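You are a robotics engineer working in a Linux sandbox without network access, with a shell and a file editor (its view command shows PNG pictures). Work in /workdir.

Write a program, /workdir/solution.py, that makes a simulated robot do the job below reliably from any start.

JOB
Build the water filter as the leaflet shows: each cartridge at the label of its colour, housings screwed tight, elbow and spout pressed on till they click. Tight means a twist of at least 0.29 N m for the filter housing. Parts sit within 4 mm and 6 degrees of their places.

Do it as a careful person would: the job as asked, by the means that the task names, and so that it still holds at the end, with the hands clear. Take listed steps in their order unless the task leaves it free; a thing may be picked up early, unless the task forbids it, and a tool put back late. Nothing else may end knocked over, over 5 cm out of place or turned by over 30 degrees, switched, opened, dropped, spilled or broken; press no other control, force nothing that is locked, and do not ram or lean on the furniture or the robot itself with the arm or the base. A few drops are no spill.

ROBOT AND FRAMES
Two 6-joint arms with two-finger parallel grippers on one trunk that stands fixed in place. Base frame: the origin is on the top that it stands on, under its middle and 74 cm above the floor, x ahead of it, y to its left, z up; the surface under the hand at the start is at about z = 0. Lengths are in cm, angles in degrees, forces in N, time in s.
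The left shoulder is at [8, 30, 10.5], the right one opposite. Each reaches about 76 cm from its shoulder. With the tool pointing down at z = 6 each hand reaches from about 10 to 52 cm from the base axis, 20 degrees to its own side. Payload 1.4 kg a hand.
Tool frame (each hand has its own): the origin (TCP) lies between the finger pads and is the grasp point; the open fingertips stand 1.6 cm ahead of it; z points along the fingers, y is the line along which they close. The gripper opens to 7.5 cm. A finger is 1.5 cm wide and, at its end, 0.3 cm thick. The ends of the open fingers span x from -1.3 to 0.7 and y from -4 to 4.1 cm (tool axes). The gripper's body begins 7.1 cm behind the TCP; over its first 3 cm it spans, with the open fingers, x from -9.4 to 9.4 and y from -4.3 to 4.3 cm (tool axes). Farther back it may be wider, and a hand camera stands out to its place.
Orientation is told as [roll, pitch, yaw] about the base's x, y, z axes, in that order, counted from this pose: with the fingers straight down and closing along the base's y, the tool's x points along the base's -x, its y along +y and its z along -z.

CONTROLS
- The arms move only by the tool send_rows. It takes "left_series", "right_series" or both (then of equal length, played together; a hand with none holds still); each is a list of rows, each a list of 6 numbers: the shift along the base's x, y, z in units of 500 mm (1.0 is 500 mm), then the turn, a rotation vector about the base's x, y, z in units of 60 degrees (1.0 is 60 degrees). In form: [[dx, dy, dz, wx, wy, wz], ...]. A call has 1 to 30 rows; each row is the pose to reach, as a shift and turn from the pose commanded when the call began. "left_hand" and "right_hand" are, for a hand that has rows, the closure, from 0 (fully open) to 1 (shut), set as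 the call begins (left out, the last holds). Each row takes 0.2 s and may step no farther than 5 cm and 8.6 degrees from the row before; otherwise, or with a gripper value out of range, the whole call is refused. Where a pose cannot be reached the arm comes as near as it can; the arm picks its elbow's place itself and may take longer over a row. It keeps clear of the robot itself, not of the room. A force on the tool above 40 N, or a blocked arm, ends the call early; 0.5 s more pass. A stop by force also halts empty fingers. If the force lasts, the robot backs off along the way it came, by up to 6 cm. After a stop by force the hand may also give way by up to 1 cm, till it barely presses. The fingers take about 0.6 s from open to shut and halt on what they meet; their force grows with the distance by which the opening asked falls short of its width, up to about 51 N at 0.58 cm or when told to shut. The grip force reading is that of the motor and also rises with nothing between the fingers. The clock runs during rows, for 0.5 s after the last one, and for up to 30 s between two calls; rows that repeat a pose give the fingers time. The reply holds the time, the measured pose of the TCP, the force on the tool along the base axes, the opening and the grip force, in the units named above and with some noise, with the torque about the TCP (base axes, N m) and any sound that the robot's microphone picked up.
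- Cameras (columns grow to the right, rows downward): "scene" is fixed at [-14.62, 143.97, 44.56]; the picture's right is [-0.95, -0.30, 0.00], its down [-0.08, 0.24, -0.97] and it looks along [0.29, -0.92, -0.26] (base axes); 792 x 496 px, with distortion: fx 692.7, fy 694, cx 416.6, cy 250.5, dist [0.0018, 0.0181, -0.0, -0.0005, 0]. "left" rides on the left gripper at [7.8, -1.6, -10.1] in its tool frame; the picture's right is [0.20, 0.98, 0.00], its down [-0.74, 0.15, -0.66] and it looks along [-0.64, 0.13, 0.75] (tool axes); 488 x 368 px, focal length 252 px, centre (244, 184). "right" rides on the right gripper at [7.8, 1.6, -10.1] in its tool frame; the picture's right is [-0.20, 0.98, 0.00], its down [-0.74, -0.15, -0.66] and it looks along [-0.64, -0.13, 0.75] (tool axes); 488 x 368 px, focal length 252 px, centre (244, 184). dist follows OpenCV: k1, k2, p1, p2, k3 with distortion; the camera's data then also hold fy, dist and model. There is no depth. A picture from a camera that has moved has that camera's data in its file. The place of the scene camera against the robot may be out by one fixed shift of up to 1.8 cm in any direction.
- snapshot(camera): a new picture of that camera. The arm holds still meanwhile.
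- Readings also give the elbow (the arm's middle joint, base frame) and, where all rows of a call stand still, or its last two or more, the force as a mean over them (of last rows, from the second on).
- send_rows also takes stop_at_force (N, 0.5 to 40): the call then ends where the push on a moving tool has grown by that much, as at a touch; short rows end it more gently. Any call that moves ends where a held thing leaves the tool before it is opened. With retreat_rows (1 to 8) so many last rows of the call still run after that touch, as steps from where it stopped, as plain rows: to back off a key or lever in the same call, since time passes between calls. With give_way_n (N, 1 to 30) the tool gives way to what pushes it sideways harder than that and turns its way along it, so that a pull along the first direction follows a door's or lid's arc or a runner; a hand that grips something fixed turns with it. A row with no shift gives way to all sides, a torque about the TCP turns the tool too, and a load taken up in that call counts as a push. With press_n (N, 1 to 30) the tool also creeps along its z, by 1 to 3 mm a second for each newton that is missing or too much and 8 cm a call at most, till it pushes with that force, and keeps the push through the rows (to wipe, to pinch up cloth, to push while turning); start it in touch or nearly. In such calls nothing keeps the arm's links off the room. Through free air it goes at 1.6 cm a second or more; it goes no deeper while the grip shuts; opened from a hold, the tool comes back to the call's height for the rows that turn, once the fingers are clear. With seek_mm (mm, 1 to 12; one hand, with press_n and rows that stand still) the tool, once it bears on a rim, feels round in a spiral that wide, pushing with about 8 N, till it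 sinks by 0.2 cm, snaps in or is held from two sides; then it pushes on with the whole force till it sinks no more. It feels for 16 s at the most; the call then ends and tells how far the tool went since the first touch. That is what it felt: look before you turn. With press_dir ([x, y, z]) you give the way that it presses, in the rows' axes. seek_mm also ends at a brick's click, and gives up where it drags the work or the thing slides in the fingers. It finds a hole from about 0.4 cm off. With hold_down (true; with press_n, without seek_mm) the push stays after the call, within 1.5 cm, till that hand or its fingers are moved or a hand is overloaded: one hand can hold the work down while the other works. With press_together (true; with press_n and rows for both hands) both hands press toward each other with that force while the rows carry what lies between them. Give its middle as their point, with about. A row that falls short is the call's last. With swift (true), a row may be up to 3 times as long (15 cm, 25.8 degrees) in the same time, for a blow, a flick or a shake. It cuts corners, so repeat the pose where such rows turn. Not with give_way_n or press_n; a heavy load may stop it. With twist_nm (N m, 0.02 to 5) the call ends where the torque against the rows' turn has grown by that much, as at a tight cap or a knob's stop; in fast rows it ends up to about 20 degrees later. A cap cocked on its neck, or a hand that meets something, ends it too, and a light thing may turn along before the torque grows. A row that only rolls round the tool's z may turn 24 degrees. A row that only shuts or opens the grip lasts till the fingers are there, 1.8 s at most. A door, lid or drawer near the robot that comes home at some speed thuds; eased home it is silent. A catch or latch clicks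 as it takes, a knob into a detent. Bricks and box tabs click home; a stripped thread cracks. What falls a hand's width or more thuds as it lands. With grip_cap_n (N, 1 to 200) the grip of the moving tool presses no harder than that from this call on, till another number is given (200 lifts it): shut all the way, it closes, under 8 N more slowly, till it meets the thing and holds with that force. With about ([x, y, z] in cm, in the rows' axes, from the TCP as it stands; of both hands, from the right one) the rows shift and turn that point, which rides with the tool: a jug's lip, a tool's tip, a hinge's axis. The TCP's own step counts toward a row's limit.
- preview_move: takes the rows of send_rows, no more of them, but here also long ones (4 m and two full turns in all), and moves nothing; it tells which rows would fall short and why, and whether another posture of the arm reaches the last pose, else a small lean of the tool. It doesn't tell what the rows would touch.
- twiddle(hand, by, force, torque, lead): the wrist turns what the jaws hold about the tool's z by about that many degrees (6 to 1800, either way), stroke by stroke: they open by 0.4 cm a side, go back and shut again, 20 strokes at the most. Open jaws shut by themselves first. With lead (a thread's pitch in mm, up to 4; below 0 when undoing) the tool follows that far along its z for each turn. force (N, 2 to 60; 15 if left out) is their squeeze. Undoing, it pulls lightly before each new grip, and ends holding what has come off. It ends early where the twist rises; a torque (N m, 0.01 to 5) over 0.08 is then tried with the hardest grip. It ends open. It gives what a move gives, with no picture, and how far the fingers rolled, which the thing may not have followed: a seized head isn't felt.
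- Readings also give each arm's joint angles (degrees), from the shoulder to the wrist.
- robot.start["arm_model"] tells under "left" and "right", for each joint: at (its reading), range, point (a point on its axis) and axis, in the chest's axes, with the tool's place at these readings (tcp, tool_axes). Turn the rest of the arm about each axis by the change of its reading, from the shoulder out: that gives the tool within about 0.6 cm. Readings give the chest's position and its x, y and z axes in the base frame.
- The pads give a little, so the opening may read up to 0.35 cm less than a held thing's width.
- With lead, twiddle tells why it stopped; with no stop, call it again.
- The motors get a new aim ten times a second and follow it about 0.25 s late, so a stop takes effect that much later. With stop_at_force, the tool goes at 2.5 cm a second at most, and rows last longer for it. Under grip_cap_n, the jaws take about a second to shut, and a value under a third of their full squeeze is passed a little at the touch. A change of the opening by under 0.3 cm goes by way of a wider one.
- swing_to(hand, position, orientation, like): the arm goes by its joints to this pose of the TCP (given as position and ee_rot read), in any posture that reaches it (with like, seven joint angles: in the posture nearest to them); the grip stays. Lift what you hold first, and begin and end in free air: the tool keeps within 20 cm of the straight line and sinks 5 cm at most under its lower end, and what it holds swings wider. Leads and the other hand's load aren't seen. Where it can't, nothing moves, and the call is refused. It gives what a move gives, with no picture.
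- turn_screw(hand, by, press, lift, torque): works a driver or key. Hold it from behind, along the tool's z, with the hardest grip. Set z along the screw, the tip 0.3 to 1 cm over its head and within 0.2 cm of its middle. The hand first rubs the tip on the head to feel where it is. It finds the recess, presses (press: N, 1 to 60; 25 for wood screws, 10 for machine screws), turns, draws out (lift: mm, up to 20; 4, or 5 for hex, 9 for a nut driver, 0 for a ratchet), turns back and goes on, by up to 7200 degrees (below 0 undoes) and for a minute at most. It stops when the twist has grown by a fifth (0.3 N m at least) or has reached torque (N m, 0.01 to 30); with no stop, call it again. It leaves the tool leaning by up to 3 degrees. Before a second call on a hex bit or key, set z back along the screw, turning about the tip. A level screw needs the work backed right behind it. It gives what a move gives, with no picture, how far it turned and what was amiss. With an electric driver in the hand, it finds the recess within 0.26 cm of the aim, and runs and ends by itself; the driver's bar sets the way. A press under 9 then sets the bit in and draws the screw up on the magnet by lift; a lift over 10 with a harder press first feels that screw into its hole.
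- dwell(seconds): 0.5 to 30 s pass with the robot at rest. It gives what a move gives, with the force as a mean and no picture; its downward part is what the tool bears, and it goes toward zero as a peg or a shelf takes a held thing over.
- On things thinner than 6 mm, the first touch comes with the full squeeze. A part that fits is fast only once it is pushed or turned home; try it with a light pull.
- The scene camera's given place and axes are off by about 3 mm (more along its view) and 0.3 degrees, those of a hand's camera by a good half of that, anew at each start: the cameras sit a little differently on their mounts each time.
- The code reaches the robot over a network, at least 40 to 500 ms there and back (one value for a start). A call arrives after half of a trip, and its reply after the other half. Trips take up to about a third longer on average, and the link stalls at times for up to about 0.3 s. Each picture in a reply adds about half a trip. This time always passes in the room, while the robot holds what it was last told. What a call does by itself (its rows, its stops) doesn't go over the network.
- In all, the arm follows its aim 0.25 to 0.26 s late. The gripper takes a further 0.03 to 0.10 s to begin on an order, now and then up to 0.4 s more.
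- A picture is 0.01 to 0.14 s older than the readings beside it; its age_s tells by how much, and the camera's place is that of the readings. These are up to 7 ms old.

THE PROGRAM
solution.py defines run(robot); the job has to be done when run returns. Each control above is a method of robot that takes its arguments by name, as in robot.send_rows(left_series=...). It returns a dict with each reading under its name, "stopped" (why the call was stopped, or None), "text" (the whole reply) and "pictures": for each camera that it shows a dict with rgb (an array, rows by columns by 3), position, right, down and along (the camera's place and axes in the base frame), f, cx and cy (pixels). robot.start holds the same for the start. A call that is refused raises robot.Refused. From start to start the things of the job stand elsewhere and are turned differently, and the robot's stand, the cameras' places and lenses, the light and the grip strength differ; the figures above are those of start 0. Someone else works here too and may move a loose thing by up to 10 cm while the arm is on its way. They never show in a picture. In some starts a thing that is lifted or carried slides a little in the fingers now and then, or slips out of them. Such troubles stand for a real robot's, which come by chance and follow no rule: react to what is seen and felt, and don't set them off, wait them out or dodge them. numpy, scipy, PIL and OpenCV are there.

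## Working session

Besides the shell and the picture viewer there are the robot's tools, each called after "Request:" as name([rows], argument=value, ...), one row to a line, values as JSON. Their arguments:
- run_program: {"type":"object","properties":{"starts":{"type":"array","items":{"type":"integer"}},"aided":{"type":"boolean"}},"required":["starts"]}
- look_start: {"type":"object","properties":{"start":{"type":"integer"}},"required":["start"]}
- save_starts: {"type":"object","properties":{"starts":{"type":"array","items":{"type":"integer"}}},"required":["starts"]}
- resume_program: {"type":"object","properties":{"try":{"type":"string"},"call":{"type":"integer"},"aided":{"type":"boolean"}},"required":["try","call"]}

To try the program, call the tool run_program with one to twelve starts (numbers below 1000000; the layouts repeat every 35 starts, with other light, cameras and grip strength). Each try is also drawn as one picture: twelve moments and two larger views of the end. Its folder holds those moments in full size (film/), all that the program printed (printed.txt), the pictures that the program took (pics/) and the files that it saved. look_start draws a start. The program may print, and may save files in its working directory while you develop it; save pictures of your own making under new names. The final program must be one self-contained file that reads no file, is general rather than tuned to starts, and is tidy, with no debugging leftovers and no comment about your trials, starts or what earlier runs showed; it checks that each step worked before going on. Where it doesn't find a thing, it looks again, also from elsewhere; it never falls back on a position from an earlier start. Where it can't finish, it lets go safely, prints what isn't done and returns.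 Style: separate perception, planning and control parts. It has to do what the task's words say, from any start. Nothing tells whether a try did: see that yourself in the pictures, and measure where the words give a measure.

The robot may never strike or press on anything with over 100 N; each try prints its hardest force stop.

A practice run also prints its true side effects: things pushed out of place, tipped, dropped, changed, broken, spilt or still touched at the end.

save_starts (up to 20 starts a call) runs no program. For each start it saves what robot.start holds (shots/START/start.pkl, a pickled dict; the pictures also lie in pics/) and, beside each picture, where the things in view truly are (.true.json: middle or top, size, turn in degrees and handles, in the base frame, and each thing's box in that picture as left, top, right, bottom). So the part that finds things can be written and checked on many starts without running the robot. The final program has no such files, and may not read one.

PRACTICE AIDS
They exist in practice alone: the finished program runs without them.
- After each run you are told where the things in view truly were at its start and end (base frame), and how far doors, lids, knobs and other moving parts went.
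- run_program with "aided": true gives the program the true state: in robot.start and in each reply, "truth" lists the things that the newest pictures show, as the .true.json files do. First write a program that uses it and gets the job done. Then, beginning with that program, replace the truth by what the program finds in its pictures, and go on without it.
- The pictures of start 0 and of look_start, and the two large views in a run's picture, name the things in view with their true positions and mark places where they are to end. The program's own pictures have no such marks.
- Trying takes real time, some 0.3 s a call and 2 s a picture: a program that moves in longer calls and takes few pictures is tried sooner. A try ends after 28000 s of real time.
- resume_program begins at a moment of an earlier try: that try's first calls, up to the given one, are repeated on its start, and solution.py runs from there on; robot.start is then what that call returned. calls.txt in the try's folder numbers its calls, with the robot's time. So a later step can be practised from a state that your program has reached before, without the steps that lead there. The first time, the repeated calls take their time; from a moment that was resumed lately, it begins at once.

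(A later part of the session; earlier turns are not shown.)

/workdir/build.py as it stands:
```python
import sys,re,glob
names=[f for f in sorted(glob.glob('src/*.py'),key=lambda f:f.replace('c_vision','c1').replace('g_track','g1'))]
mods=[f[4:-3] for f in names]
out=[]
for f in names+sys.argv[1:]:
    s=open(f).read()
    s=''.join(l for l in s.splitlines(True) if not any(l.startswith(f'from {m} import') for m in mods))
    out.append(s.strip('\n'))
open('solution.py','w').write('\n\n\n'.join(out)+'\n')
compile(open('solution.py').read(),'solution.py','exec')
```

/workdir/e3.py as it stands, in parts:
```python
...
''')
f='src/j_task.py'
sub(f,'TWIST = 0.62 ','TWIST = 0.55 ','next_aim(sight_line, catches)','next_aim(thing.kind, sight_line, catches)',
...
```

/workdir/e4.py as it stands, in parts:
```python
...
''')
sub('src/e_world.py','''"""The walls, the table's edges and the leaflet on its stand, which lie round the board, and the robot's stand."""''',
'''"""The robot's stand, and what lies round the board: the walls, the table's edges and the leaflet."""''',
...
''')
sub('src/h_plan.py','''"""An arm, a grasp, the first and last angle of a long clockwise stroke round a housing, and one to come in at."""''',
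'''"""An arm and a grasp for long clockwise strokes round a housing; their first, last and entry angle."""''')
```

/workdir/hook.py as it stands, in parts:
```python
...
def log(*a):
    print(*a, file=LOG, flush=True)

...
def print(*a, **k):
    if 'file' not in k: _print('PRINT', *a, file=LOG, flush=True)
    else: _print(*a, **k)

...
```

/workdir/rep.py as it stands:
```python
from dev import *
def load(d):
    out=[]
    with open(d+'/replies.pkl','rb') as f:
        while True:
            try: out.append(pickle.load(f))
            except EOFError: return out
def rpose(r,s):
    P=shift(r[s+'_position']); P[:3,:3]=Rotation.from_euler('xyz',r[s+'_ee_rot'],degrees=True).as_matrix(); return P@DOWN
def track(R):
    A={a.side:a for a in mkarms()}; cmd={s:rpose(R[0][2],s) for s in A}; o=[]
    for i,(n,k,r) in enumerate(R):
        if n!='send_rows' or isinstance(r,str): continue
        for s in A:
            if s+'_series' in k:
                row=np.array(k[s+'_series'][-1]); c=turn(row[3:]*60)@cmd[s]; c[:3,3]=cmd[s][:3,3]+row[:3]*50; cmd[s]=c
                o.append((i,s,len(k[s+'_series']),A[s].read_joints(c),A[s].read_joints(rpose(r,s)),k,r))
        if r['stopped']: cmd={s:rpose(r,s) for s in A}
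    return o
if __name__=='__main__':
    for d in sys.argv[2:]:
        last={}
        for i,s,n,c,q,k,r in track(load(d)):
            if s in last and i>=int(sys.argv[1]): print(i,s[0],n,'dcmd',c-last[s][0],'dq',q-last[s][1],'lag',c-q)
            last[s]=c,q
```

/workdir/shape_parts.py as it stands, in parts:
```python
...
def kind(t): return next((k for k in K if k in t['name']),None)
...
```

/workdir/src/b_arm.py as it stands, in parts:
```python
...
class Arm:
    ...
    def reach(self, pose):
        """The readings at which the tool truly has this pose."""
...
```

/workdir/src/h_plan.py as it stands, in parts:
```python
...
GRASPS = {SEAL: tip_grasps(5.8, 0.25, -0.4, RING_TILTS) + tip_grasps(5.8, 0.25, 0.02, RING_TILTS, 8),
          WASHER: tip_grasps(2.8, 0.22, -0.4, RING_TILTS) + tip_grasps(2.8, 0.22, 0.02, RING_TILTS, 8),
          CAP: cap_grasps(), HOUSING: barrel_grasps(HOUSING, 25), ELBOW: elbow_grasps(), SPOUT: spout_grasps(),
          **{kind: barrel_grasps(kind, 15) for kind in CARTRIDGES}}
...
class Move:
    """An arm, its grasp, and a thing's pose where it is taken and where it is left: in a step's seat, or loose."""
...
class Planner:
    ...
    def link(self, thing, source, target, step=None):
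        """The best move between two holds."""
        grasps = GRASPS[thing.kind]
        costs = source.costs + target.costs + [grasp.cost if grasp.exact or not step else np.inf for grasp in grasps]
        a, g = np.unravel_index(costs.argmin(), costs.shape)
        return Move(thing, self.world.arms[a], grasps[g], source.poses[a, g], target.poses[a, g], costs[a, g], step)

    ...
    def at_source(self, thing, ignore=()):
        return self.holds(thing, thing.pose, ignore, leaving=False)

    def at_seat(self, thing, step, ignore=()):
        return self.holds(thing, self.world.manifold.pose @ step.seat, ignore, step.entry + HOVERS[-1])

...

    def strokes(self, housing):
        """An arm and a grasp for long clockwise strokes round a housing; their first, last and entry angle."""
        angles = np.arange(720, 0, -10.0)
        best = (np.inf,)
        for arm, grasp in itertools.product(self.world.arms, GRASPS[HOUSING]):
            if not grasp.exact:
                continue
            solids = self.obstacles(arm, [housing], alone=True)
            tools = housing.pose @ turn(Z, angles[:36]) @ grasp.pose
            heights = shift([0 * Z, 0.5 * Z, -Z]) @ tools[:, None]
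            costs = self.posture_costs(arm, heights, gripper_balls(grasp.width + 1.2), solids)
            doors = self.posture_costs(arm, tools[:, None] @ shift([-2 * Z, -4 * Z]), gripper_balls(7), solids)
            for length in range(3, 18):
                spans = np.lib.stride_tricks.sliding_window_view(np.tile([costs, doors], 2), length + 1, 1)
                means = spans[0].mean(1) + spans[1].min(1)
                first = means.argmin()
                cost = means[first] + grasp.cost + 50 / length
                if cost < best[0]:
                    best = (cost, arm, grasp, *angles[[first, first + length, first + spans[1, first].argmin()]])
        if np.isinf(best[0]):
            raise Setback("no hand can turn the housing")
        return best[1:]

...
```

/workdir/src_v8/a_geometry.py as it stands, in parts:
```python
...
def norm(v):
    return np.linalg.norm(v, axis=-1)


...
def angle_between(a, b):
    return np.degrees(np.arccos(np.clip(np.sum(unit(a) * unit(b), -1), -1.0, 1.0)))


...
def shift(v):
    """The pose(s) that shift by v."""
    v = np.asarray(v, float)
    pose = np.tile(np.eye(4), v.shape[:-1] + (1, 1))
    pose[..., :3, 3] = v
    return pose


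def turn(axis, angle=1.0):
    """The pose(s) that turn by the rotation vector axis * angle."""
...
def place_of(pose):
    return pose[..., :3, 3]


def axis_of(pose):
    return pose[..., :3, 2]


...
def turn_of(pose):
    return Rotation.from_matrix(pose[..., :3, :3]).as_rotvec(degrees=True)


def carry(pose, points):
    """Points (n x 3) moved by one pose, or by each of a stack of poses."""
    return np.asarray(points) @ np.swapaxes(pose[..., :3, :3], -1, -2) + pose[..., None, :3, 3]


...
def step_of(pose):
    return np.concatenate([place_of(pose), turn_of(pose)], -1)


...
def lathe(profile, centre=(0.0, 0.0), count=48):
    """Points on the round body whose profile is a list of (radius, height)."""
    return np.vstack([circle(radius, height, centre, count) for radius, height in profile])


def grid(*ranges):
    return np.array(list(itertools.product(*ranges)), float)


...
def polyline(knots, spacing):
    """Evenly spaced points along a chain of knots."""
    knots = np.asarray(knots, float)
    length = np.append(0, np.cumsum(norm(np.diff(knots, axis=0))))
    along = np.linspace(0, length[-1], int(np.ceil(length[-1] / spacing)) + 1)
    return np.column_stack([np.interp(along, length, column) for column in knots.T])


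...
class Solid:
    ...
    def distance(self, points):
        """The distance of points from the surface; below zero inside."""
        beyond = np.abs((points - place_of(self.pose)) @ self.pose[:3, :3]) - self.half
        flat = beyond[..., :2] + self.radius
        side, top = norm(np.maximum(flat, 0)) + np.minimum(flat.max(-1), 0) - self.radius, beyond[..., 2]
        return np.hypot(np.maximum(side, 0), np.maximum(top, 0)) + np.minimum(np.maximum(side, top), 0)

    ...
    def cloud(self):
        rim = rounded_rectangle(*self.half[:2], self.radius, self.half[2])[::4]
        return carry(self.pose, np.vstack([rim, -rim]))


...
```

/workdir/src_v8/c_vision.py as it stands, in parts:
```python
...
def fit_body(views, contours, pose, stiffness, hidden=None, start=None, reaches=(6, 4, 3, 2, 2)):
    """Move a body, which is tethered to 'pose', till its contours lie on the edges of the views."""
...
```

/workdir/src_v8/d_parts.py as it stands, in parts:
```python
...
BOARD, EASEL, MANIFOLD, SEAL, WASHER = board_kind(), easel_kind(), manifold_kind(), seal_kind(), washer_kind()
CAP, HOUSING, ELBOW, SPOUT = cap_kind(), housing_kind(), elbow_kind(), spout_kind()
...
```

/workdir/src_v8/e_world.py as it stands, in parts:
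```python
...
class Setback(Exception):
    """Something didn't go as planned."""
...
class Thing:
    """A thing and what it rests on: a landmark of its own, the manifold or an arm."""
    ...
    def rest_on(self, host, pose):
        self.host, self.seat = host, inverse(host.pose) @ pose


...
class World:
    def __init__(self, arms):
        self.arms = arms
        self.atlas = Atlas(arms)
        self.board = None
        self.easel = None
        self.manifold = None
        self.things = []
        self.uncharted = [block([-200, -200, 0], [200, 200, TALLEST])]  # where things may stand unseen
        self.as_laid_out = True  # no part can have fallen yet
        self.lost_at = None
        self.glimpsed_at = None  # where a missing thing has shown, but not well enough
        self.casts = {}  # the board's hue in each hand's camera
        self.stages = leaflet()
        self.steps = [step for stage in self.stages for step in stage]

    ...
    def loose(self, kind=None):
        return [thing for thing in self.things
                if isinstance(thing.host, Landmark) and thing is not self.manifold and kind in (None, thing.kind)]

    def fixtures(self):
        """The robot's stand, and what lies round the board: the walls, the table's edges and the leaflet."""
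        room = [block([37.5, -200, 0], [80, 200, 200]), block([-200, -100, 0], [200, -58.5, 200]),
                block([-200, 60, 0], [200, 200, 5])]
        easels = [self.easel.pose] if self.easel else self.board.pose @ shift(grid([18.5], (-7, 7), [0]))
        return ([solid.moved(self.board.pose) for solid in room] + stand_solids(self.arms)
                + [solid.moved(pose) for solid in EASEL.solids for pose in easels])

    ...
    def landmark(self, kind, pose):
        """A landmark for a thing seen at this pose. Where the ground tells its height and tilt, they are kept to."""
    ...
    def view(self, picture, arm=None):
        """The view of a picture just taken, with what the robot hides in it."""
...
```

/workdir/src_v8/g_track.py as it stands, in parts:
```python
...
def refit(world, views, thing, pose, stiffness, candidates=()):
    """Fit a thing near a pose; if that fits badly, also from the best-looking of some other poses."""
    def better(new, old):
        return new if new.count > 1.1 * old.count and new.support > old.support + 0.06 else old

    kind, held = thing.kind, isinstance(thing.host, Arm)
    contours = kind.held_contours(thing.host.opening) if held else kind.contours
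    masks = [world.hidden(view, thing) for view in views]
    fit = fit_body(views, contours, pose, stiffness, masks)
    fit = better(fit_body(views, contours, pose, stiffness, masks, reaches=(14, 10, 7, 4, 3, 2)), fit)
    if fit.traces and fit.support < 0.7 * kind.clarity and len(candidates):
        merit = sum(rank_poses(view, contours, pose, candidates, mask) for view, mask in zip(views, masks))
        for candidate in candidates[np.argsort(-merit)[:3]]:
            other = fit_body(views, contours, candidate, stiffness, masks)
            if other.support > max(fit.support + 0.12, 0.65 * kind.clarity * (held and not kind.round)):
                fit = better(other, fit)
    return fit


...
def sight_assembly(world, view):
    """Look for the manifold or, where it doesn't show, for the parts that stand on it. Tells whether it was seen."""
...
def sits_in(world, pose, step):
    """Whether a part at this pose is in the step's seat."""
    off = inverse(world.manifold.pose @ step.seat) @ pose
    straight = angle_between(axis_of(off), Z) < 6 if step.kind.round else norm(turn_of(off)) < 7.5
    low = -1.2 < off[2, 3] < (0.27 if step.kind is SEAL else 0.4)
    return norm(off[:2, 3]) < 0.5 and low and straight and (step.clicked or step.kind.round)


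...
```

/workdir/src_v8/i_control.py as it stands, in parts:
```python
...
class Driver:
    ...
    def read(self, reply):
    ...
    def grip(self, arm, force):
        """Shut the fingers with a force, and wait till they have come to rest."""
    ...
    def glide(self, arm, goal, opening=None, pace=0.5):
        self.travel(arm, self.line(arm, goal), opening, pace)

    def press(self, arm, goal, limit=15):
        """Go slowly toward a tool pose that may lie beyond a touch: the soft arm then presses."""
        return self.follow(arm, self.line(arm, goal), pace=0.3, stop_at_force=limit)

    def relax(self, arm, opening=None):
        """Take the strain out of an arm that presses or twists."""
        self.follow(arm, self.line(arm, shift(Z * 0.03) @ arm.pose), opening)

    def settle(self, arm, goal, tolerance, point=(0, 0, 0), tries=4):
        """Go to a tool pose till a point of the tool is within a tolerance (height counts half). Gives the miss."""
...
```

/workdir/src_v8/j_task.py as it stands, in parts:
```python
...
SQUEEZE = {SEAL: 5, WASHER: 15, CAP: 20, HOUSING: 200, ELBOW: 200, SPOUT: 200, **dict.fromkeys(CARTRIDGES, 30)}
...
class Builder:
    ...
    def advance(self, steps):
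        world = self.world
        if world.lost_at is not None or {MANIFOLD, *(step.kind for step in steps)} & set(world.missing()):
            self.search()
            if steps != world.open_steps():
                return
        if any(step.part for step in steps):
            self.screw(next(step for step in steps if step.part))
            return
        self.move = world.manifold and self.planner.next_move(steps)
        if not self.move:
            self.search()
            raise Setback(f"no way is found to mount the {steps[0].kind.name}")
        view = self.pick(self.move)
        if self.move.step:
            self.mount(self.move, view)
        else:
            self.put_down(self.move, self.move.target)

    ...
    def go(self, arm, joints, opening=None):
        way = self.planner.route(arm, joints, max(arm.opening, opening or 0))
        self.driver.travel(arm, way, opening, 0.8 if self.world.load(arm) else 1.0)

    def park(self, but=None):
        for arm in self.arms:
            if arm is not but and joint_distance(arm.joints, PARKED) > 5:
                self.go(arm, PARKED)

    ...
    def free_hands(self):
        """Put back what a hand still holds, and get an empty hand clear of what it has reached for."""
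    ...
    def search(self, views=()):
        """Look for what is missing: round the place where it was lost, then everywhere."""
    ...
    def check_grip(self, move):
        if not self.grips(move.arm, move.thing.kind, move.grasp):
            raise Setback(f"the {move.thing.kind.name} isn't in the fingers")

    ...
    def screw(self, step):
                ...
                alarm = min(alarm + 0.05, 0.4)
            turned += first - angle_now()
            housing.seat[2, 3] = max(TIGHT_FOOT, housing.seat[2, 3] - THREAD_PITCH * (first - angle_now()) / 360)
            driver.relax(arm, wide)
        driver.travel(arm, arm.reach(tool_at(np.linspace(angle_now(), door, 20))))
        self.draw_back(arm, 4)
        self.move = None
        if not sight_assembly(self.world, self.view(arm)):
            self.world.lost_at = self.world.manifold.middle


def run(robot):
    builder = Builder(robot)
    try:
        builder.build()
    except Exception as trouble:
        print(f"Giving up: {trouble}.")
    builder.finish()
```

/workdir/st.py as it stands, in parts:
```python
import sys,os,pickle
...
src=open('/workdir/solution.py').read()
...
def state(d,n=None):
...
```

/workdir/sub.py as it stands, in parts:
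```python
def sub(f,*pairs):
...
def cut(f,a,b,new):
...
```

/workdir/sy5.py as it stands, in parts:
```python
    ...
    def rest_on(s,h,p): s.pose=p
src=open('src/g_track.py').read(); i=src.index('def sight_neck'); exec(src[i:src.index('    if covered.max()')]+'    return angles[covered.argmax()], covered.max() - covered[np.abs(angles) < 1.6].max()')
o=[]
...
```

```bash
cd /workdir; cat > e.py <<'EOF'
from sub import *
sub('src/g_track.py','''    if fit.traces and fit.support < 0.7 * kind.clarity and len(candidates):
''','''    for turned in fit.pose @ turn(Z, [-30, -15, 15, 30]) if kind is ELBOW and not held else []:
        fit = better(fit_body(views, contours, turned, stiffness, masks), fit)
    if fit.traces and fit.support < 0.7 * kind.clarity and len(candidates):
''','''    straight = angle_between(axis_of(off), Z) < 6 if step.kind.round else norm(turn_of(off)) < 7.5
''','''    straight = angle_between(axis_of(off), Z) < 6 and (step.kind.round or abs(turn_of(off)[2]) < 4.8)
''')
EOF
python e.py; grep -n "PRINT\|MOVE housing\|MOVE elbow\|fit manifold" runs/025_start118/log.txt | sed -n '1,3p;60,200p' | cut -c1-150; cat src/g2_find.py | sed -n 150,284p
```

```text
61:   fit manifold sup 0.87 n 338 moved [ 0.04  0.01 -0.03] turn 0.3 tilt 4.2 at [16.06  6.86  4.15]
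65:   fit manifold sup 0.86 n 338 moved [ 0.02 -0.   -0.02] turn 0.2 tilt 4.2 at [16.06  6.85  4.16]
69:   fit manifold sup 0.89 n 351 moved [0.1  0.01 0.01] turn 0.2 tilt 4.1 at [16.14  6.87  4.19]
680:   fit manifold sup 0.95 n 0 moved [-0.11  0.01 -0.01] turn 0.1 tilt 4.1 at [15.93  6.85  4.2 ]
693:   fit manifold sup 0.99 n 1 moved [ 0.07 -0.01  0.  ] turn 0.0 tilt 4.1 at [16.11  6.83  4.21]
706:   fit manifold sup 0.00 n 0 moved [0. 0. 0.] turn 0.0 tilt 4.1 at [16.04  6.84  4.2 ]
723:   fit manifold sup 0.97 n 10 moved [ 0.07 -0.01  0.  ] turn 0.2 tilt 4.1 at [16.11  6.83  4.2 ]
739:   fit manifold sup 0.97 n 86 moved [-0.13  0.05  0.01] turn 0.2 tilt 4.0 at [15.91  6.9   4.21]
788:   fit manifold sup 0.97 n 86 moved [-0.41 -0.01  0.02] turn 0.6 tilt 4.1 at [15.63  6.84  4.22]
791:MOVE housing right tilt 24 cost 2.1 [ 25.26 -33.08   6.41] -> [14.76 -1.52  5.05] station 3
812:   fit manifold sup 0.96 n 38 moved [-0.3  -0.02  0.01] turn 0.7 tilt 4.1 at [15.73  6.83  4.21]
818:   fit manifold sup 0.95 n 41 moved [-0.24 -0.14 -0.01] turn 0.6 tilt 4.2 at [15.79  6.71  4.19]
824:   fit manifold sup 0.94 n 51 moved [-0.24 -0.07 -0.  ] turn 0.6 tilt 4.1 at [15.8   6.79  4.2 ]
834:   fit manifold sup 0.96 n 87 moved [-0.31 -0.13 -0.  ] turn 0.8 tilt 4.2 at [15.73  6.73  4.2 ]
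841:   fit manifold sup 0.97 n 95 moved [-0.33 -0.1   0.02] turn 0.8 tilt 4.1 at [15.71  6.77  4.22]
890:   fit manifold sup 0.82 n 110 moved [-1.4  -0.25 -0.02] turn 3.2 tilt 4.2 at [14.63  6.62  4.18]
913:   fit manifold sup 0.88 n 454 moved [-0.1   0.09 -0.14] turn 1.1 tilt 5.1 at [14.53  6.72  4.04]
914:PRINT Trying again: no way is found to mount the elbow.
936:   fit manifold sup 0.85 n 347 moved [-0.06  0.01 -0.07] turn 0.3 tilt 5.3 at [14.49  6.71  3.94]
937:PRINT Trying again: no way is found to mount the elbow.
958:   fit manifold sup 0.84 n 313 moved [ 0.03 -0.    0.01] turn 1.2 tilt 6.3 at [14.55  6.7   4.  ]
959:PRINT Trying again: no way is found to mount the elbow.
983:   fit manifold sup 0.89 n 302 moved [-0.07 -0.01 -0.05] turn 0.4 tilt 5.2 at [14.47  6.7   3.93]
984:PRINT Trying again: no way is found to mount the elbow.
1006:   fit manifold sup 0.78 n 327 moved [-0.12 -0.01 -0.2 ] turn 0.8 tilt 5.8 at [14.4   6.69  3.77]
1007:PRINT Trying again: no way is found to mount the elbow.
1028:   fit manifold sup 0.84 n 298 moved [0.03 0.04 0.08] turn 0.4 tilt 5.1 at [14.54  6.74  4.03]
1029:PRINT Trying again: no way is found to mount the elbow.
1050:   fit manifold sup 0.88 n 349 moved [-0.02  0.06  0.02] turn 0.4 tilt 5.5 at [14.5   6.78  3.98]
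1051:PRINT Trying again: no way is found to mount the elbow.
1073:   fit manifold sup 0.82 n 383 moved [-0.01  0.04 -0.05] turn 0.3 tilt 5.4 at [14.51  6.75  3.91]
1074:PRINT Trying again: no way is found to mount the elbow.
1095:   fit manifold sup 0.84 n 325 moved [ 0.03 -0.02 -0.13] turn 0.9 tilt 6.0 at [14.54  6.7   3.82]
1096:PRINT Trying again: no way is found to mount the elbow.
1120:   fit manifold sup 0.84 n 341 moved [-0.03  0.    0.01] turn 1.1 tilt 6.3 at [14.49  6.72  3.95]
1121:PRINT Trying again: no way is found to mount the elbow.
1122:PRINT Giving up no way is found to mount the elbow
1124:PRINT Not done: elbow at IN, spout at OUT.
    thing = Thing(kind, world.landmark(kind, pose))
    views = showing(views, thing)
    masks = [world.hidden(view, thing) for view in views]
    guesses = standings(world, kind, pose)
    if fallen:
        guesses = falls(kind)
        guesses = shift(place_of(pose - guesses[norm(turn_of(guesses @ inverse(pose))).argmin()])) @ guesses
    starts, fits = [], []
    for guess in guesses:
        trials = around(guess, 1.5, 11)
        merit = sum((rank_poses(view, kind.contours, guess, trials, mask) for view, mask in zip(views, masks)),
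                    np.zeros(len(trials)))
        starts.append((merit.max(), trials[merit.argmax()]))
    for _, start in sorted(starts, key=lambda pair: -pair[0])[:12]:
        for reaches in ((6, 4), (3, 2)):
            mark = adrift(kind, start) if fallen else world.landmark(kind, start)
            fit = fit_body(views, kind.contours, mark.expected, mark.stiffness, masks, start, reaches)
            start = fit.pose
        fits.append(fit)
    return max(fits, key=lambda fit: fit.count * fit.support)


def find_arch(world, views, spout):
    """Turn a standing spout to where the views together show its arch, each beside the stem as it sees it."""
    if spout.pose[2, 2] < 0.9:
        return
    stem = [Tube(polyline(NECK[:2], 0.4), 0.36), *SPOUT.contours[1:]]
    arch = [Tube(polyline(NECK[2:], 0.3), 0.37, behind=SPOUT_STEM)]
    turns, stiffness = turn(Z, np.arange(0, 360, 2)), tether(spout.pose, [0.3, 0.3, 0.2, 0.3, 0.3, 0.01])
    merit = np.zeros(len(turns))
    for view in showing(views, spout):
        hidden = world.hidden(view, spout)
        for i, pose in enumerate(fit_body([view], stem, spout.pose, stiffness, [hidden]).pose @ turns):
            outline = trace(view, arch, pose, hidden)
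            if len(outline.points):
                find_edges(view, outline, pose, 2)
                merit[i] += np.sum(outline.strengths * np.exp(-0.5 * outline.gaps(view, pose) ** 2) - 0.45)
    pose = spout.pose @ turns[merit.argmax()]
    spout.rest_on(world.landmark(SPOUT, pose), pose)


def find_easel(world, views):
    """The leaflet's stand, which is behind the board."""
    easel = Thing(EASEL, world.board, shift([19, 0, 0]))
    trials = shift(grid(np.arange(-3, 3.1, 0.4), np.arange(-12, 12.1, 0.4), [0])) @ easel.pose
    merit = sum(rank_poses(view, EASEL.contours, easel.pose, trials, whole=True) for view in views)
    easel.rest_on(world.board, trials[merit.argmax()])
    fit = fit_body(views, EASEL.contours, easel.pose, tether(easel.pose, [1, 1, 0.1, 0.3, 0.3, 2]))
    easel.rest_on(world.board, fit.pose)
    return easel


def is_gone(world, views, thing):
    views, stiffness = showing(views, thing), leash(thing.kind, thing.pose, [0.3, 0.3, 0.15, 1, 1, 2])
    masks = [world.hidden(view, thing) for view in views]
    fit = fit_body(views, thing.kind.contours, thing.pose, stiffness, masks, reaches=(5, 3, 2))
    return fit.support < 0.25 * thing.kind.clarity and fit.extent > 40


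def follow_manifold(world, views):
    """Find the manifold again if it has been pushed or turned a little."""
    manifold = world.manifold
    trials = np.vstack([around(manifold.pose @ turn(Z, yaw), 3.5) for yaw in range(-20, 21, 2)])
    stiffness = tether(manifold.pose, [0.5, 0.5, 0.15, 1, 1, 2])
    fit = refit(world, showing(views, manifold), manifold, manifold.pose, stiffness, trials)
    ends = np.array([X * INLET, X * OUTLET])
    if convincing(fit, MANIFOLD) and norm(carry(fit.pose, ends) - carry(manifold.pose, ends)).max() > 0.5:
        manifold.rest_on(world.landmark(MANIFOLD, fit.pose), fit.pose)


def take_stock(world, views):
    """Check what is known against some views, and find in them what is missing."""
    world.easel = world.easel or find_easel(world, views)
    world.glimpsed_at = None
    space = Space(world, views)
    if world.manifold:
        follow_manifold(world, views)
    if not world.manifold or is_gone(world, views, world.manifold):
        mounted = [thing for thing in world.things if thing.host is world.manifold]
        world.things = [thing for thing in world.things if thing not in mounted and thing is not world.manifold]
        found = discover(world, space, MANIFOLD)
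        if not found:
            world.things += mounted
            return
        world.manifold = found[0]
        for thing in mounted:
            thing.host = world.manifold
        world.things += mounted
    world.things = [thing for thing in world.things if thing is world.manifold or not is_gone(world, views, thing)]
    for step in world.steps:
        if step.part and step.part not in world.things:
            step.part, step.tight, step.clicked = None, False, False
    for step in world.open_steps():
        if step.kind in world.missing() and not step.part and world.lost_at is not None:
            thing = Thing(step.kind, world.manifold, step.seat.copy())
            fit = fit_at_seat(world, showing(views, thing), thing, step)
            colouring = space.colouring(Thing(step.kind, adrift(step.kind, fit.pose)))
            if fit.support > 0.55 * step.kind.clarity and fit.count > 15 and colouring > 0.3:
                enter(world, thing, step, fit.pose)
                world.things.append(thing)
    for least in (0.3, 0.13):
        for kind in MARKINGS:
            discover(world, space, kind, least)
        chart(world, views, [world.manifold] + world.loose())
        if not world.missing():
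            break
        space = Space(world, views)


def discover(world, space, kind, least=0.13):
    """Add the missing things of a kind whose colours and outline, taken together, show at least so well."""
    wanted, rated = world.missing().count(kind), []
    if not wanted:
        return []
    cases = [False] if world.as_laid_out or kind is MANIFOLD else [False, True]
    candidates = [(*pair, fallen) for fallen in cases for pair in space.candidates(kind, wanted + 3, fallen)]
    for colouring, pose, fallen in sorted(candidates, key=lambda candidate: -candidate[0]):
        if sum(rating > 0.8 * colouring for rating, _ in rated) >= wanted or colouring < least:
            break
        fit = examine(world, space.views, kind, pose, fallen)
        thing = Thing(kind, world.landmark(kind, fit.pose))
        rating = colouring * (1.25 * fit.support / kind.clarity - 0.25)
        twins = [pair for pair in rated if norm(pair[1].middle - thing.middle) < 1.7 * kind.radius]
        if kind in RINGS and abs(fit.pose[2, 2]) < 0.7:
            continue
        if fit.witnesses < 2 or fit.support < (0.6 if fallen else 0.48) * kind.clarity:
            if fit.witnesses and rating > least and world.glimpsed_at is None:
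                world.glimpsed_at = thing.middle
        elif rating > max([least] + [other for other, _ in twins]):
            rated = [pair for pair in rated if pair not in twins] + [(rating, thing)]
    found = [thing for _, thing in sorted(rated, key=lambda pair: -pair[0])[:wanted]]
    if kind is SPOUT and found:
        find_arch(world, space.views, found[0])
    world.things += found
    return found
```

```bash
cd /workdir; python build.py truthlib.py hook.py; grep -n "ADVANCE" runs/025_start118/log.txt | tail -14 | head -7; cat > t23.py <<'EOF'
exec(open('st.py').read().split("\nif __name__")[0])
import re
L=open('runs/025_start118/log.txt').read(); c=int(re.findall(r'ADVANCE elbow 1 call (\d+)',L)[0])
B=state('025_start118',c); W=B.world; P=B.planner; M=W.manifold; P0=M.pose
print(c,step_of(P0))
for st in W.steps[-2:]:
  th=W.loose(st.kind)[0]; ex=np.array([0 if g.exact else np.inf for g in GRASPS[st.kind]])+[g.cost for g in GRASPS[st.kind]]
  print(th.middle,P.at_source(th).costs.min())
  for dy in (3,1.5,0,-1.5,-3):
    o=[]
    for dx in (-1.5,0,.5,1,1.5,2,3,4):
        M.rest_on(M.host,shift([dx,dy,0])@P0); o.append((P.at_seat(th,st).costs+ex).min(1))
    print(dy,*[x.round(1) for x in o])
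EOF
python t23.py; sed -n 842,892p runs/025_start118/log.txt | cut -c1-200
```

```text
656:=== ADVANCE housing 2 call 415 cpu 34
734:=== ADVANCE housing 2 call 445 cpu 35
789:=== ADVANCE housing 1 call 494 cpu 36
837:=== ADVANCE housing 1 call 525 cpu 38
891:=== ADVANCE elbow 1 call 573 cpu 39
915:=== ADVANCE elbow 1 call 593 cpu 42
938:=== ADVANCE elbow 1 call 612 cpu 45
573 [ 14.65   6.62   3.98   3.71  -2.9  -92.88]
[42.23 23.21  2.43] 0.29710919536697333
3 [inf inf] [inf inf] [inf inf] [inf inf] [inf inf] [9.2 inf] [1.6 inf] [1.6 inf]
1.5 [inf inf] [inf inf] [inf inf] [inf inf] [inf inf] [8.2 inf] [1.7 inf] [1.7 inf]
0 [inf inf] [inf inf] [inf inf] [inf inf] [11.6  inf] [7.6 inf] [1.9 inf] [1.9 inf]
-1.5 [inf inf] [inf inf] [inf inf] [7.5 inf] [6.4 inf] [5.6 inf] [ 2. inf] [ 2. inf]
-3 [inf inf] [13.8  inf] [9.4 inf] [5.7 inf] [5.5 inf] [4.6 inf] [2.1 inf] [2.1 inf]
[44.89 -1.95  7.06] 0.3018903238736963
3 [4.9 1.8] [3.8 1.7] [3.2 1.6] [3.  1.6] [2.8 1.5] [2.7 1.4] [2.4 1.3] [2.1 1.3]
1.5 [8.3 1.8] [4.1 1.6] [3.6 1.6] [3.4 1.5] [3.2 1.5] [3.1 1.3] [2.7 1.3] [2.5 1.2]
0 [inf 1.9] [5.9 1.7] [4.8 1.6] [4.1 1.5] [3.9 1.5] [3.6 1.3] [3.2 1.3] [2.9 1.2]
-1.5 [inf  2.] [inf 1.7] [6.8 1.7] [6.  1.6] [5.1 1.5] [4.3 1.4] [3.7 1.2] [3.2 1.2]
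-3 [inf 2.7] [inf  2.] [inf 1.8] [inf 1.7] [8.8 1.6] [6.8 1.5] [4.6 1.2] [3.9 1.2]
   fit housing sup 0.71 n 75 moved [-0.02  0.18  0.13] turn 0.8 tilt 4.9 at [14.37 -1.47 10.86]
   SITS housing True [-0.18 -0.02  0.13  0.72  0.28  0.  ]
#528 t871 send r n5  [13.0, -0.71, 15.98] F [1.1, 2.1, 2.7] T [-0.1, 0.02, 0.03] w 7.07 0.0 
#529 t874 send r n14  [13.46, -1.17, 15.97] F [0.1, -0.8, -0.9] T [0.04, -0.02, -0.04] w 7.07 0.0 
#530 t876 send r n3 {'grip_cap_n': 200, 'right_hand': 1.0} [13.47, -1.24, 15.97] F [-0.1, -1.5, -0.2] T [0.12, -0.07, -0.06] w 5.49 57.7 
#531 t877 send r n2 {'right_hand': 1.0} [13.47, -1.24, 15.97] F [0.0, 0.2, -0.3] T [0.1, -0.09, -0.07] w 5.49 58.1 
#532 t884 send r n25 {'twist_nm': 0.27} [13.14, -0.2, 15.83] F [-1.8, 0.8, 0.8] T [-0.57, -0.08, 0.07] w 5.53 58.5 
#533 t885 send r n2 {'right_hand': 0.06666666666666665} [13.07, -0.02, 15.79] F [0.6, 1.6, 0.8] T [0.02, -0.03, -0.01] w 7.0 0.1 
#534 t891 send r n27  [13.43, -1.2, 15.61] F [0.1, -3.0, -2.5] T [-0.03, -0.04, -0.03] w 7.0 0.0 
#535 t892 send r n3 {'grip_cap_n': 200, 'right_hand': 1.0} [13.51, -1.24, 15.62] F [-1.0, -0.2, 0.3] T [0.16, 0.0, 0.02] w 5.46 57.8 
#536 t893 send r n2 {'right_hand': 1.0} [13.51, -1.24, 15.62] F [-0.8, -0.2, 1.4] T [0.16, -0.02, -0.02] w 5.46 57.6 
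#537 t901 send r n25 {'twist_nm': 0.27} [13.54, -0.14, 15.59] F [-1.5, 6.1, 5.7] T [-1.89, -0.39, 0.04] w 5.5 58.0 
#538 t902 send r n2 {'right_hand': 0.06666666666666665} [13.5, 0.06, 15.63] F [0.5, 1.7, 0.5] T [0.02, -0.03, -0.05] w 7.03 0.0 
#539 t908 send r n27  [13.44, -1.26, 15.61] F [-0.1, -0.8, -1.2] T [-0.02, -0.07, -0.03] w 7.03 0.1 
#540 t909 send r n3 {'grip_cap_n': 200, 'right_hand': 1.0} [13.43, -1.26, 15.61] F [0.6, -0.7, 0.4] T [-0.04, 0.04, -0.01] w 5.49 57.6 
#541 t910 send r n2 {'right_hand': 1.0} [13.43, -1.26, 15.61] F [0.2, -1.6, 0.4] T [-0.07, 0.07, 0.02] w 5.49 57.8 
#542 t918 send r n25 {'twist_nm': 0.27} [13.28, -0.21, 15.48] F [-2.3, -1.4, 0.2] T [-0.61, -0.2, 0.07] w 5.52 57.9 
#543 t919 send r n2 {'right_hand': 0.06666666666666665} [13.27, -0.05, 15.53] F [0.2, 2.3, 1.4] T [-0.02, -0.05, -0.03] w 7.01 0.0 
#544 t925 send r n27  [13.36, -1.25, 15.48] F [-0.5, -4.8, -3.6] T [0.06, -0.04, 0.02] w 7.01 0.0 
#545 t926 send r n3 {'grip_cap_n': 200, 'right_hand': 1.0} [13.4, -1.24, 15.49] F [0.5, 1.9, 1.2] T [-0.36, 0.02, -0.02] w 5.48 58.1 
#546 t927 send r n2 {'right_hand': 1.0} [13.4, -1.24, 15.49] F [0.0, 0.1, 0.6] T [-0.3, 0.02, -0.05] w 5.48 58.1 
#547 t935 send r n25 {'twist_nm': 0.27} [13.49, -0.25, 15.46] F [-2.4, 5.4, 4.8] T [-2.23, -0.41, -0.08] w 5.48 58.1 
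#548 t936 send r n2 {'right_hand': 0.06666666666666665} [13.52, -0.2, 15.5] F [-0.8, 1.8, 0.8] T [-0.02, -0.05, 0.0] w 6.97 0.0 
#549 t942 send r n26  [13.46, -1.18, 15.28] F [-0.3, -3.4, -2.7] T [0.03, 0.02, 0.0] w 6.97 0.0 
#550 t943 send r n3 {'grip_cap_n': 200, 'right_hand': 1.0} [13.54, -1.36, 15.27] F [0.4, 1.1, 0.6] T [-0.08, -0.1, -0.04] w 5.53 57.8 
#551 t944 send r n2 {'right_hand': 1.0} [13.54, -1.36, 15.27] F [-0.3, 0.9, 1.0] T [-0.08, -0.09, -0.01] w 5.53 57.6 
#552 t949 send r n19 {'twist_nm': 0.27} [12.8, -1.14, 15.19] F [-0.6, 2.1, 3.0] T [-0.13, -0.16, 0.06] w 5.53 57.6 
#553 t954 send r n19 {'twist_nm': 0.27} [13.03, -0.26, 15.2] F [-3.2, 5.2, 3.8] T [-1.1, -0.26, 0.06] w 5.58 57.4 
#554 t956 send r n2 {'right_hand': 0.06666666666666665} [13.12, -0.2, 15.2] F [-0.3, 2.0, 0.8] T [-0.01, -0.03, -0.03] w 6.98 0.0 
#555 t962 send r n27  [13.39, -1.28, 15.24] F [1.6, 0.8, 0.7] T [-0.04, 0.01, 0.0] w 6.98 0.0 
#556 t963 send r n3 {'grip_cap_n': 200, 'right_hand': 1.0} [13.42, -1.33, 15.24] F [0.6, 0.6, 2.1] T [0.16, 0.0, -0.01] w 5.46 57.7 
#557 t964 send r n2 {'right_hand': 1.0} [13.42, -1.33, 15.24] F [-0.6, 0.9, 1.4] T [-0.05, -0.04, -0.03] w 5.46 57.9 
#558 t969 send r n19 {'twist_nm': 0.27} [12.85, -1.14, 15.2] F [-1.0, 4.1, 4.9] T [-0.25, -0.18, 0.05] w 5.46 57.8 
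#559 t974 send r n19 {'twist_nm': 0.27} [12.93, -0.36, 15.15] F [-3.2, 2.8, 2.9] T [-1.5, -0.29, 0.0] w 5.44 58.4 
#560 t975 send r n2 {'right_hand': 0.06666666666666665} [12.97, -0.22, 15.19] F [-0.8, 1.4, 0.6] T [-0.06, -0.01, -0.05] w 6.97 0.1 
#561 t981 send r n27  [13.46, -1.26, 15.16] F [0.9, -2.1, -1.4] T [-0.01, -0.04, -0.05] w 6.97 0.1 
#562 t982 send r n3 {'grip_cap_n': 200, 'right_hand': 1.0} [13.49, -1.55, 15.12] F [-0.5, -0.9, -0.1] T [-0.14, -0.06, -0.07] w 5.47 58.0 
#563 t983 send r n2 {'right_hand': 1.0} [13.49, -1.55, 15.12] F [-0.8, -2.3, 0.6] T [0.15, -0.08, 0.01] w 5.47 57.8 
#564 t989 send r n19 {'twist_nm': 0.27} [12.37, -1.69, 15.1] F [-1.1, 0.7, 0.6] T [-0.16, -0.21, -0.04] w 5.47 58.0 stopped in row 19 (right hand): the torque grew by the amount asked; the commanded p
#565 t990 send r n4  [12.36, -1.69, 15.09] F [0.2, -0.8, -0.2] T [0.13, -0.14, 0.19] w 5.47 58.0 
#566 t992 send r n4  [12.39, -1.69, 15.09] F [-0.1, 0.1, 0.6] T [0.09, -0.17, 0.36] w 5.47 57.6 
#567 t993 send r n4  [12.37, -1.68, 15.08] F [-0.1, 1.3, 3.6] T [0.06, -0.18, 0.5] w 5.47 57.7 
#568 t995 send r n4  [12.3, -1.66, 15.05] F [-0.1, 2.4, 6.4] T [-0.24, -0.28, 0.56] w 5.47 58.0 
#569 t996 send r n2  [12.29, -1.64, 15.09] F [-1.7, -3.5, -4.6] T [0.12, -0.14, -0.01] w 5.47 57.8 
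#570 t997 send r n2 {'right_hand': 0.06666666666666665} [12.2, -1.62, 15.25] F [-1.1, -1.5, -2.7] T [0.06, -0.06, -0.08] w 7.08 0.1 
#571 t998 send r n3  [12.73, -0.93, 15.37] F [-0.4, 2.7, 1.9] T [-0.05, -0.01, 0.0] w 7.08 0.3 
#572 t999 send r n5  [12.38, -2.05, 19.48] F [0.9, 0.7, -1.6] T [0.0, 0.01, 0.05] w 7.08 0.2 
#573 snap right
   fit manifold sup 0.82 n 110 moved [-1.4  -0.25 -0.02] turn 3.2 tilt 4.2 at [14.63  6.62  4.18]
=== ADVANCE elbow 1 call 573 cpu 39
   mem 241 MB wall 39
```

```bash
cd /workdir; cat > e.py <<'EOF'
from sub import *
sub('src/e_world.py','''        self.manifold = None
''','''        self.manifold = None
        self.manifold_home = None  # where it was found
''')
sub('src/g2_find.py','''        world.manifold = found[0]
''','''        world.manifold, world.manifold_home = found[0], place_of(found[0].pose)
''')
sub('src/h_plan.py','''    def strokes(self, housing):''','''    def filter_shift(self, step):
        """Screwing can walk the filter to where a seat is out of reach. The shift that makes this good, or None."""
        world, manifold = self.world, self.world.manifold
        thing, pose = Thing(step.kind, manifold, step.seat), manifold.pose

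        def cost(offset):
            manifold.rest_on(manifold.host, shift(offset) @ pose)
            seat, rim = self.at_seat(thing, step), manifold.solids()[0].cloud()
            manifold.rest_on(manifold.host, pose)
            solids = world.fixtures() + [solid for other in world.loose() for solid in other.solids()]
            clear = min(solid.distance(polyline(rim, 1.0)).min() for solid in solids) > 0.5
            return self.link(thing, seat, seat, step).cost + norm(offset) if clear or not offset.any() else np.inf

        if step.kind.round or np.isfinite(cost(np.zeros(3))):
            return None
        offsets = (world.manifold_home - place_of(pose)) * [1, 1, 0] + lathe([(1, 0), (2, 0)], count=8)
        costs = [cost(offset) for offset in offsets]
        return offsets[np.argmin(costs)] if np.isfinite(min(costs)) else None

    def strokes(self, housing):''')
sub('src/j_task.py','''        if not self.move:
            self.search()
            raise Setback(f"no way is found to mount the {steps[0].kind.name}")
''','''        if not self.move:
            offset = world.manifold and self.planner.filter_shift(steps[0])
            if offset is not None:
                self.shift_filter(offset)
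            self.search()
            raise Setback(f"no way was found to mount the {steps[0].kind.name}")
''','''            self.world.lost_at = self.world.manifold.middle


def run''','''            self.world.lost_at = self.world.manifold.middle

    def shift_filter(self, offset):
        """Lift the whole filter by its middle housing, which is tight, and set it down a little aside."""
        world, manifold, driver = self.world, self.world.manifold, self.driver
        housing = [step.part for step in world.steps if step.kind is HOUSING][1]
        arm, grasp, _, _, door = self.planner.strokes(housing)
        hold = turn(Z, door) @ grasp.pose
        self.park(but=arm)
        self.go(arm, arm.reach(housing.pose @ hold @ shift(-4 * Z)), grasp.opening)
        if not sight_assembly(world, self.view(arm)):
            return
        self.move = Move(housing, arm, grasp, housing.pose, housing.pose, 0.0)
        driver.settle(arm, housing.pose @ hold, 0.25)
        driver.grip(arm, SQUEEZE[HOUSING])
        self.check_grip(self.move)
        for way in (1.2 * Z, 1.2 * Z + offset):
            driver.glide(arm, shift(way) @ housing.pose @ hold, pace=0.3)
        driver.press(arm, shift(offset - 0.2 * Z) @ housing.pose @ hold)
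        driver.relax(arm)
        pose = shift(offset) @ manifold.pose
        manifold.rest_on(world.landmark(MANIFOLD, pose), pose)
        self.free_hands()


def run''')
EOF
python e.py; python build.py truthlib.py hook.py; cat > t23.py <<'EOF'
exec(open('st.py').read().split("\nif __name__")[0])
B=state('025_start118',573); W=B.world; P=B.planner; W.manifold_home=np.array([16.06,6.86,4])
t=time.time(); print(P.filter_shift(W.steps[-2]),P.filter_shift(W.steps[-1]),time.time()-t)
EOF
python t23.py; cat inject2.py | head -40; grep -n "" runs/025_start118/calls.txt | sed -n 570,577p; ls runs/023_start73
```

```text
[3.41 0.24 0.  ] None 0.6402926445007324
WALL = 30; MOST_SETBACKS = 9
RNG = np.random.default_rng(os.getpid())
DROPS = [ELBOW, SPOUT]
_Dev = Dev
class Dev(_Dev):
    stuck = (None, 0)
    def begin(self):
        _Dev.begin(self); W, P = self.world, self.planner; used = []
        for s in W.steps[:-2]:
            s.part = next(t for t in W.loose(s.kind) if t not in used); used.append(s.part); s.tight = True
        try:
            cap = max(W.loose(CAP), key=lambda c: np.isfinite(P.at_source(c).costs).sum())
            for base in (CAP.on_its_side, shift(Z * 1.75) @ turn(Y, 180)):
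                src = P.at_source(cap)
                self.move = cheapest(P.link(cap, src, P.holds(cap, shift(s) @ turn(Z, a) @ base)) for s in P.free_spots(cap, 2.3, 3) for a in range(0, 360, 30 if lying(base) else 360))
                if not self.move: print('no flip'); break
                self.pick(self.move); self.put_down(self.move, self.move.target)
                print('CAP now', cap in W.things, axis_of(cap.pose), true_of(TAP.truth, CAP, cap.middle))
                if cap not in W.things:
                    old = list(W.things); self.search(); cap = next(t for t in W.loose(CAP) if t not in old)
                if cap.pose[2, 2] < -.6: break
            for _ in range(4):
                self.move = P.detour(cap, W.steps[9]) if cap.pose[2, 2] < .6 else None
                if not self.move or self.move.step: print('flip ends', self.move and self.move.cost, axis_of(cap.pose)); self.move = None; break
                self.pick(self.move); self.put_down(self.move, self.move.target)
                print('CAP back', cap in W.things, axis_of(cap.pose), true_of(TAP.truth, CAP, cap.middle))
                if cap not in W.things:
                    old = list(W.things); self.search(); cap = next(t for t in W.loose(CAP) if t not in old)
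        except (Setback, StopIteration) as e: print('flip setback', e)
        for s in W.steps[:-2]: s.part = W.manifold; s.tight = True
    def go(self, arm, joints, opening=None):
        m = self.move
        if m and m.step and m.thing.host is arm and m.thing.kind in DROPS and norm(place_of(arm.tool(joints) - arm.pose)) > 6:
            DROPS.remove(m.thing.kind)
            way = polyline(self.planner.route(arm, joints, arm.opening), 1.0); k = int(len(way) * RNG.uniform(.3, .7))
            self.driver.travel(arm, way[:k]); self.driver.follow(arm, way[k:k + 14], m.grasp.opening); self.driver.stay(arm, 0.0, rows=8, grip_cap_n=200)
            raise Setback(f'INJECTED drop {m.thing.kind.name}')
        _Dev.go(self, arm, joints, opening)
    def advance(self, steps):
        key = sum(s.part is not None for s in self.world.steps)
570:570 996.6 s send_rows
571:571 997.8 s send_rows
572:572 999.3 s send_rows
573:573 999.4 s snapshot
574:574 1004.8 s send_rows
575:575 1010.5 s send_rows
576:576 1010.6 s snapshot
577:577 1015.1 s send_rows
calls.txt
film
film.png
log.txt
ov
pics
printed.txt
replies.pkl
solution.py
```

```bash
cd /workdir; cat > e.py <<'EOF'
from sub import *
cut('src/h_plan.py','    def filter_shift','    def strokes','''    def filter_shift(self, step):
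        """Screwing can walk the filter to where a seat is out of reach. The shift that makes this good, or None."""
        world, manifold = self.world, self.world.manifold
        thing, pose = Thing(step.kind, manifold, step.seat), manifold.pose

        def cost(offset):
            manifold.rest_on(manifold.host, shift(offset) @ pose)
            seat = self.at_seat(thing, step, world.loose())
            manifold.rest_on(manifold.host, pose)
            return self.link(thing, seat, seat, step).cost + 2 * norm(offset)

        if step.kind.round or np.isfinite(cost(np.zeros(3))):
            return None
        body = carry(pose, grid(np.linspace(-16.5, 16.5, 23), np.linspace(-5.2, 5.2, 8), (-2.5, 0)))
        solids = world.fixtures() + [solid for other in world.loose() for solid in other.solids()]
        offsets = (world.manifold_home - place_of(pose)) * [1, 1, 0] + lathe([(0.8, 0), (1.6, 0)], count=8)
        best = min((offset for offset in offsets if min(solid.distance(body + offset).min() for solid in solids) > 0.5),
                   key=cost, default=None)
        return best if best is not None and np.isfinite(cost(best)) else None

''')
EOF
python e.py; cat > res.py <<'EOF'
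STATE='/workdir/runs/025_start118/state_573.pkl'
World.manifold_home=np.array([16.06,6.86,4])
EOF
python build.py truthlib.py hook.py; python t23.py; python build.py truthlib.py hook.py res.py
```

```text
[3.01 0.24 0.  ] None 0.5847594738006592
```

Request:
resume_program(try="025_start118", call=573)

```text
start 118: the program ran to its end; ended at 2623 s after 684 calls; force stops 0; side effects: purifier housing1 is still touched; picture: runs/026_start118/film.png
truly, at the start (base frame, cm): filter manifold middle [16.0, 6.9, 4.1], turned -96.0 degrees; housing seal middle [20.5, 29.5, 1.7], turned -90.0 degrees; cartridge washer middle [40.0, 13.5, 1.6], turned -90.0 degrees; cream filter cartridge middle [37.2, 45.1, 4.7], turned 90.0 degrees; centring cap middle [20.1, -19.6, 1.6], turned -78.0 degrees; housing seal middle [30.0, 29.5, 1.7], turned -90.0 degrees; cartridge washer middle [40.0, 6.0, 1.6], turned -90.0 degrees; black filter cartridge middle [43.7, 40.4, 4.7], turned -25.0 degrees; centring cap middle [39.4, -18.7, 1.6], turned 120.0 degrees; housing seal middle [39.5, 29.5, 1.7], turned -90.0 degrees; cartridge washer middle [40.0, -1.5, 1.6], turned -90.0 degrees; centring cap middle [33.7, -33.3, 1.6], turned -105.0 degrees; filter housing middle [25.3, -33.0, 6.4], turned 47.0 degrees; filter housing middle [30.0, -24.0, 6.4], turned -90.0 degrees; filter housing middle [33.4, -7.1, 6.4], turned -168.0 degrees; inlet elbow middle [42.3, 22.7, 2.4], turned 92.0 degrees
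truly, at the end (base frame, cm): filter manifold middle [14.9, 6.9, 3.9], turned -93.0 degrees; housing seal middle [14.4, -1.5, 4.0], turned -59.0 degrees; centring cap middle [14.8, 15.3, 14.2], turned -33.0 degrees; housing seal middle [14.8, 6.9, 4.0], turned -76.0 degrees; black filter cartridge middle [14.5, 6.9, 10.0], turned -95.0 degrees; centring cap middle [14.3, 6.9, 14.2], turned -162.0 degrees; orange filter cartridge middle [14.1, -1.5, 10.0], turned 69.0 degrees; centring cap middle [13.9, -1.5, 14.2], turned -144.0 degrees; filter housing middle [14.1, -1.5, 9.9], turned 157.0 degrees; filter housing middle [14.6, 6.9, 9.9], turned -22.0 degrees; filter housing middle [15.0, 15.3, 9.9], turned 162.0 degrees; inlet elbow middle [42.3, 22.7, 2.4], turned 92.0 degrees; swan-neck spout middle [45.1, 0.0, 7.1], turned 172.0 degrees; grey drying board middle [30.6, 6.0, 0.7], turned -90.0 degrees; water filter leaflet middle [58.5, 6.0, 13.3], turned -90.0 degrees
```

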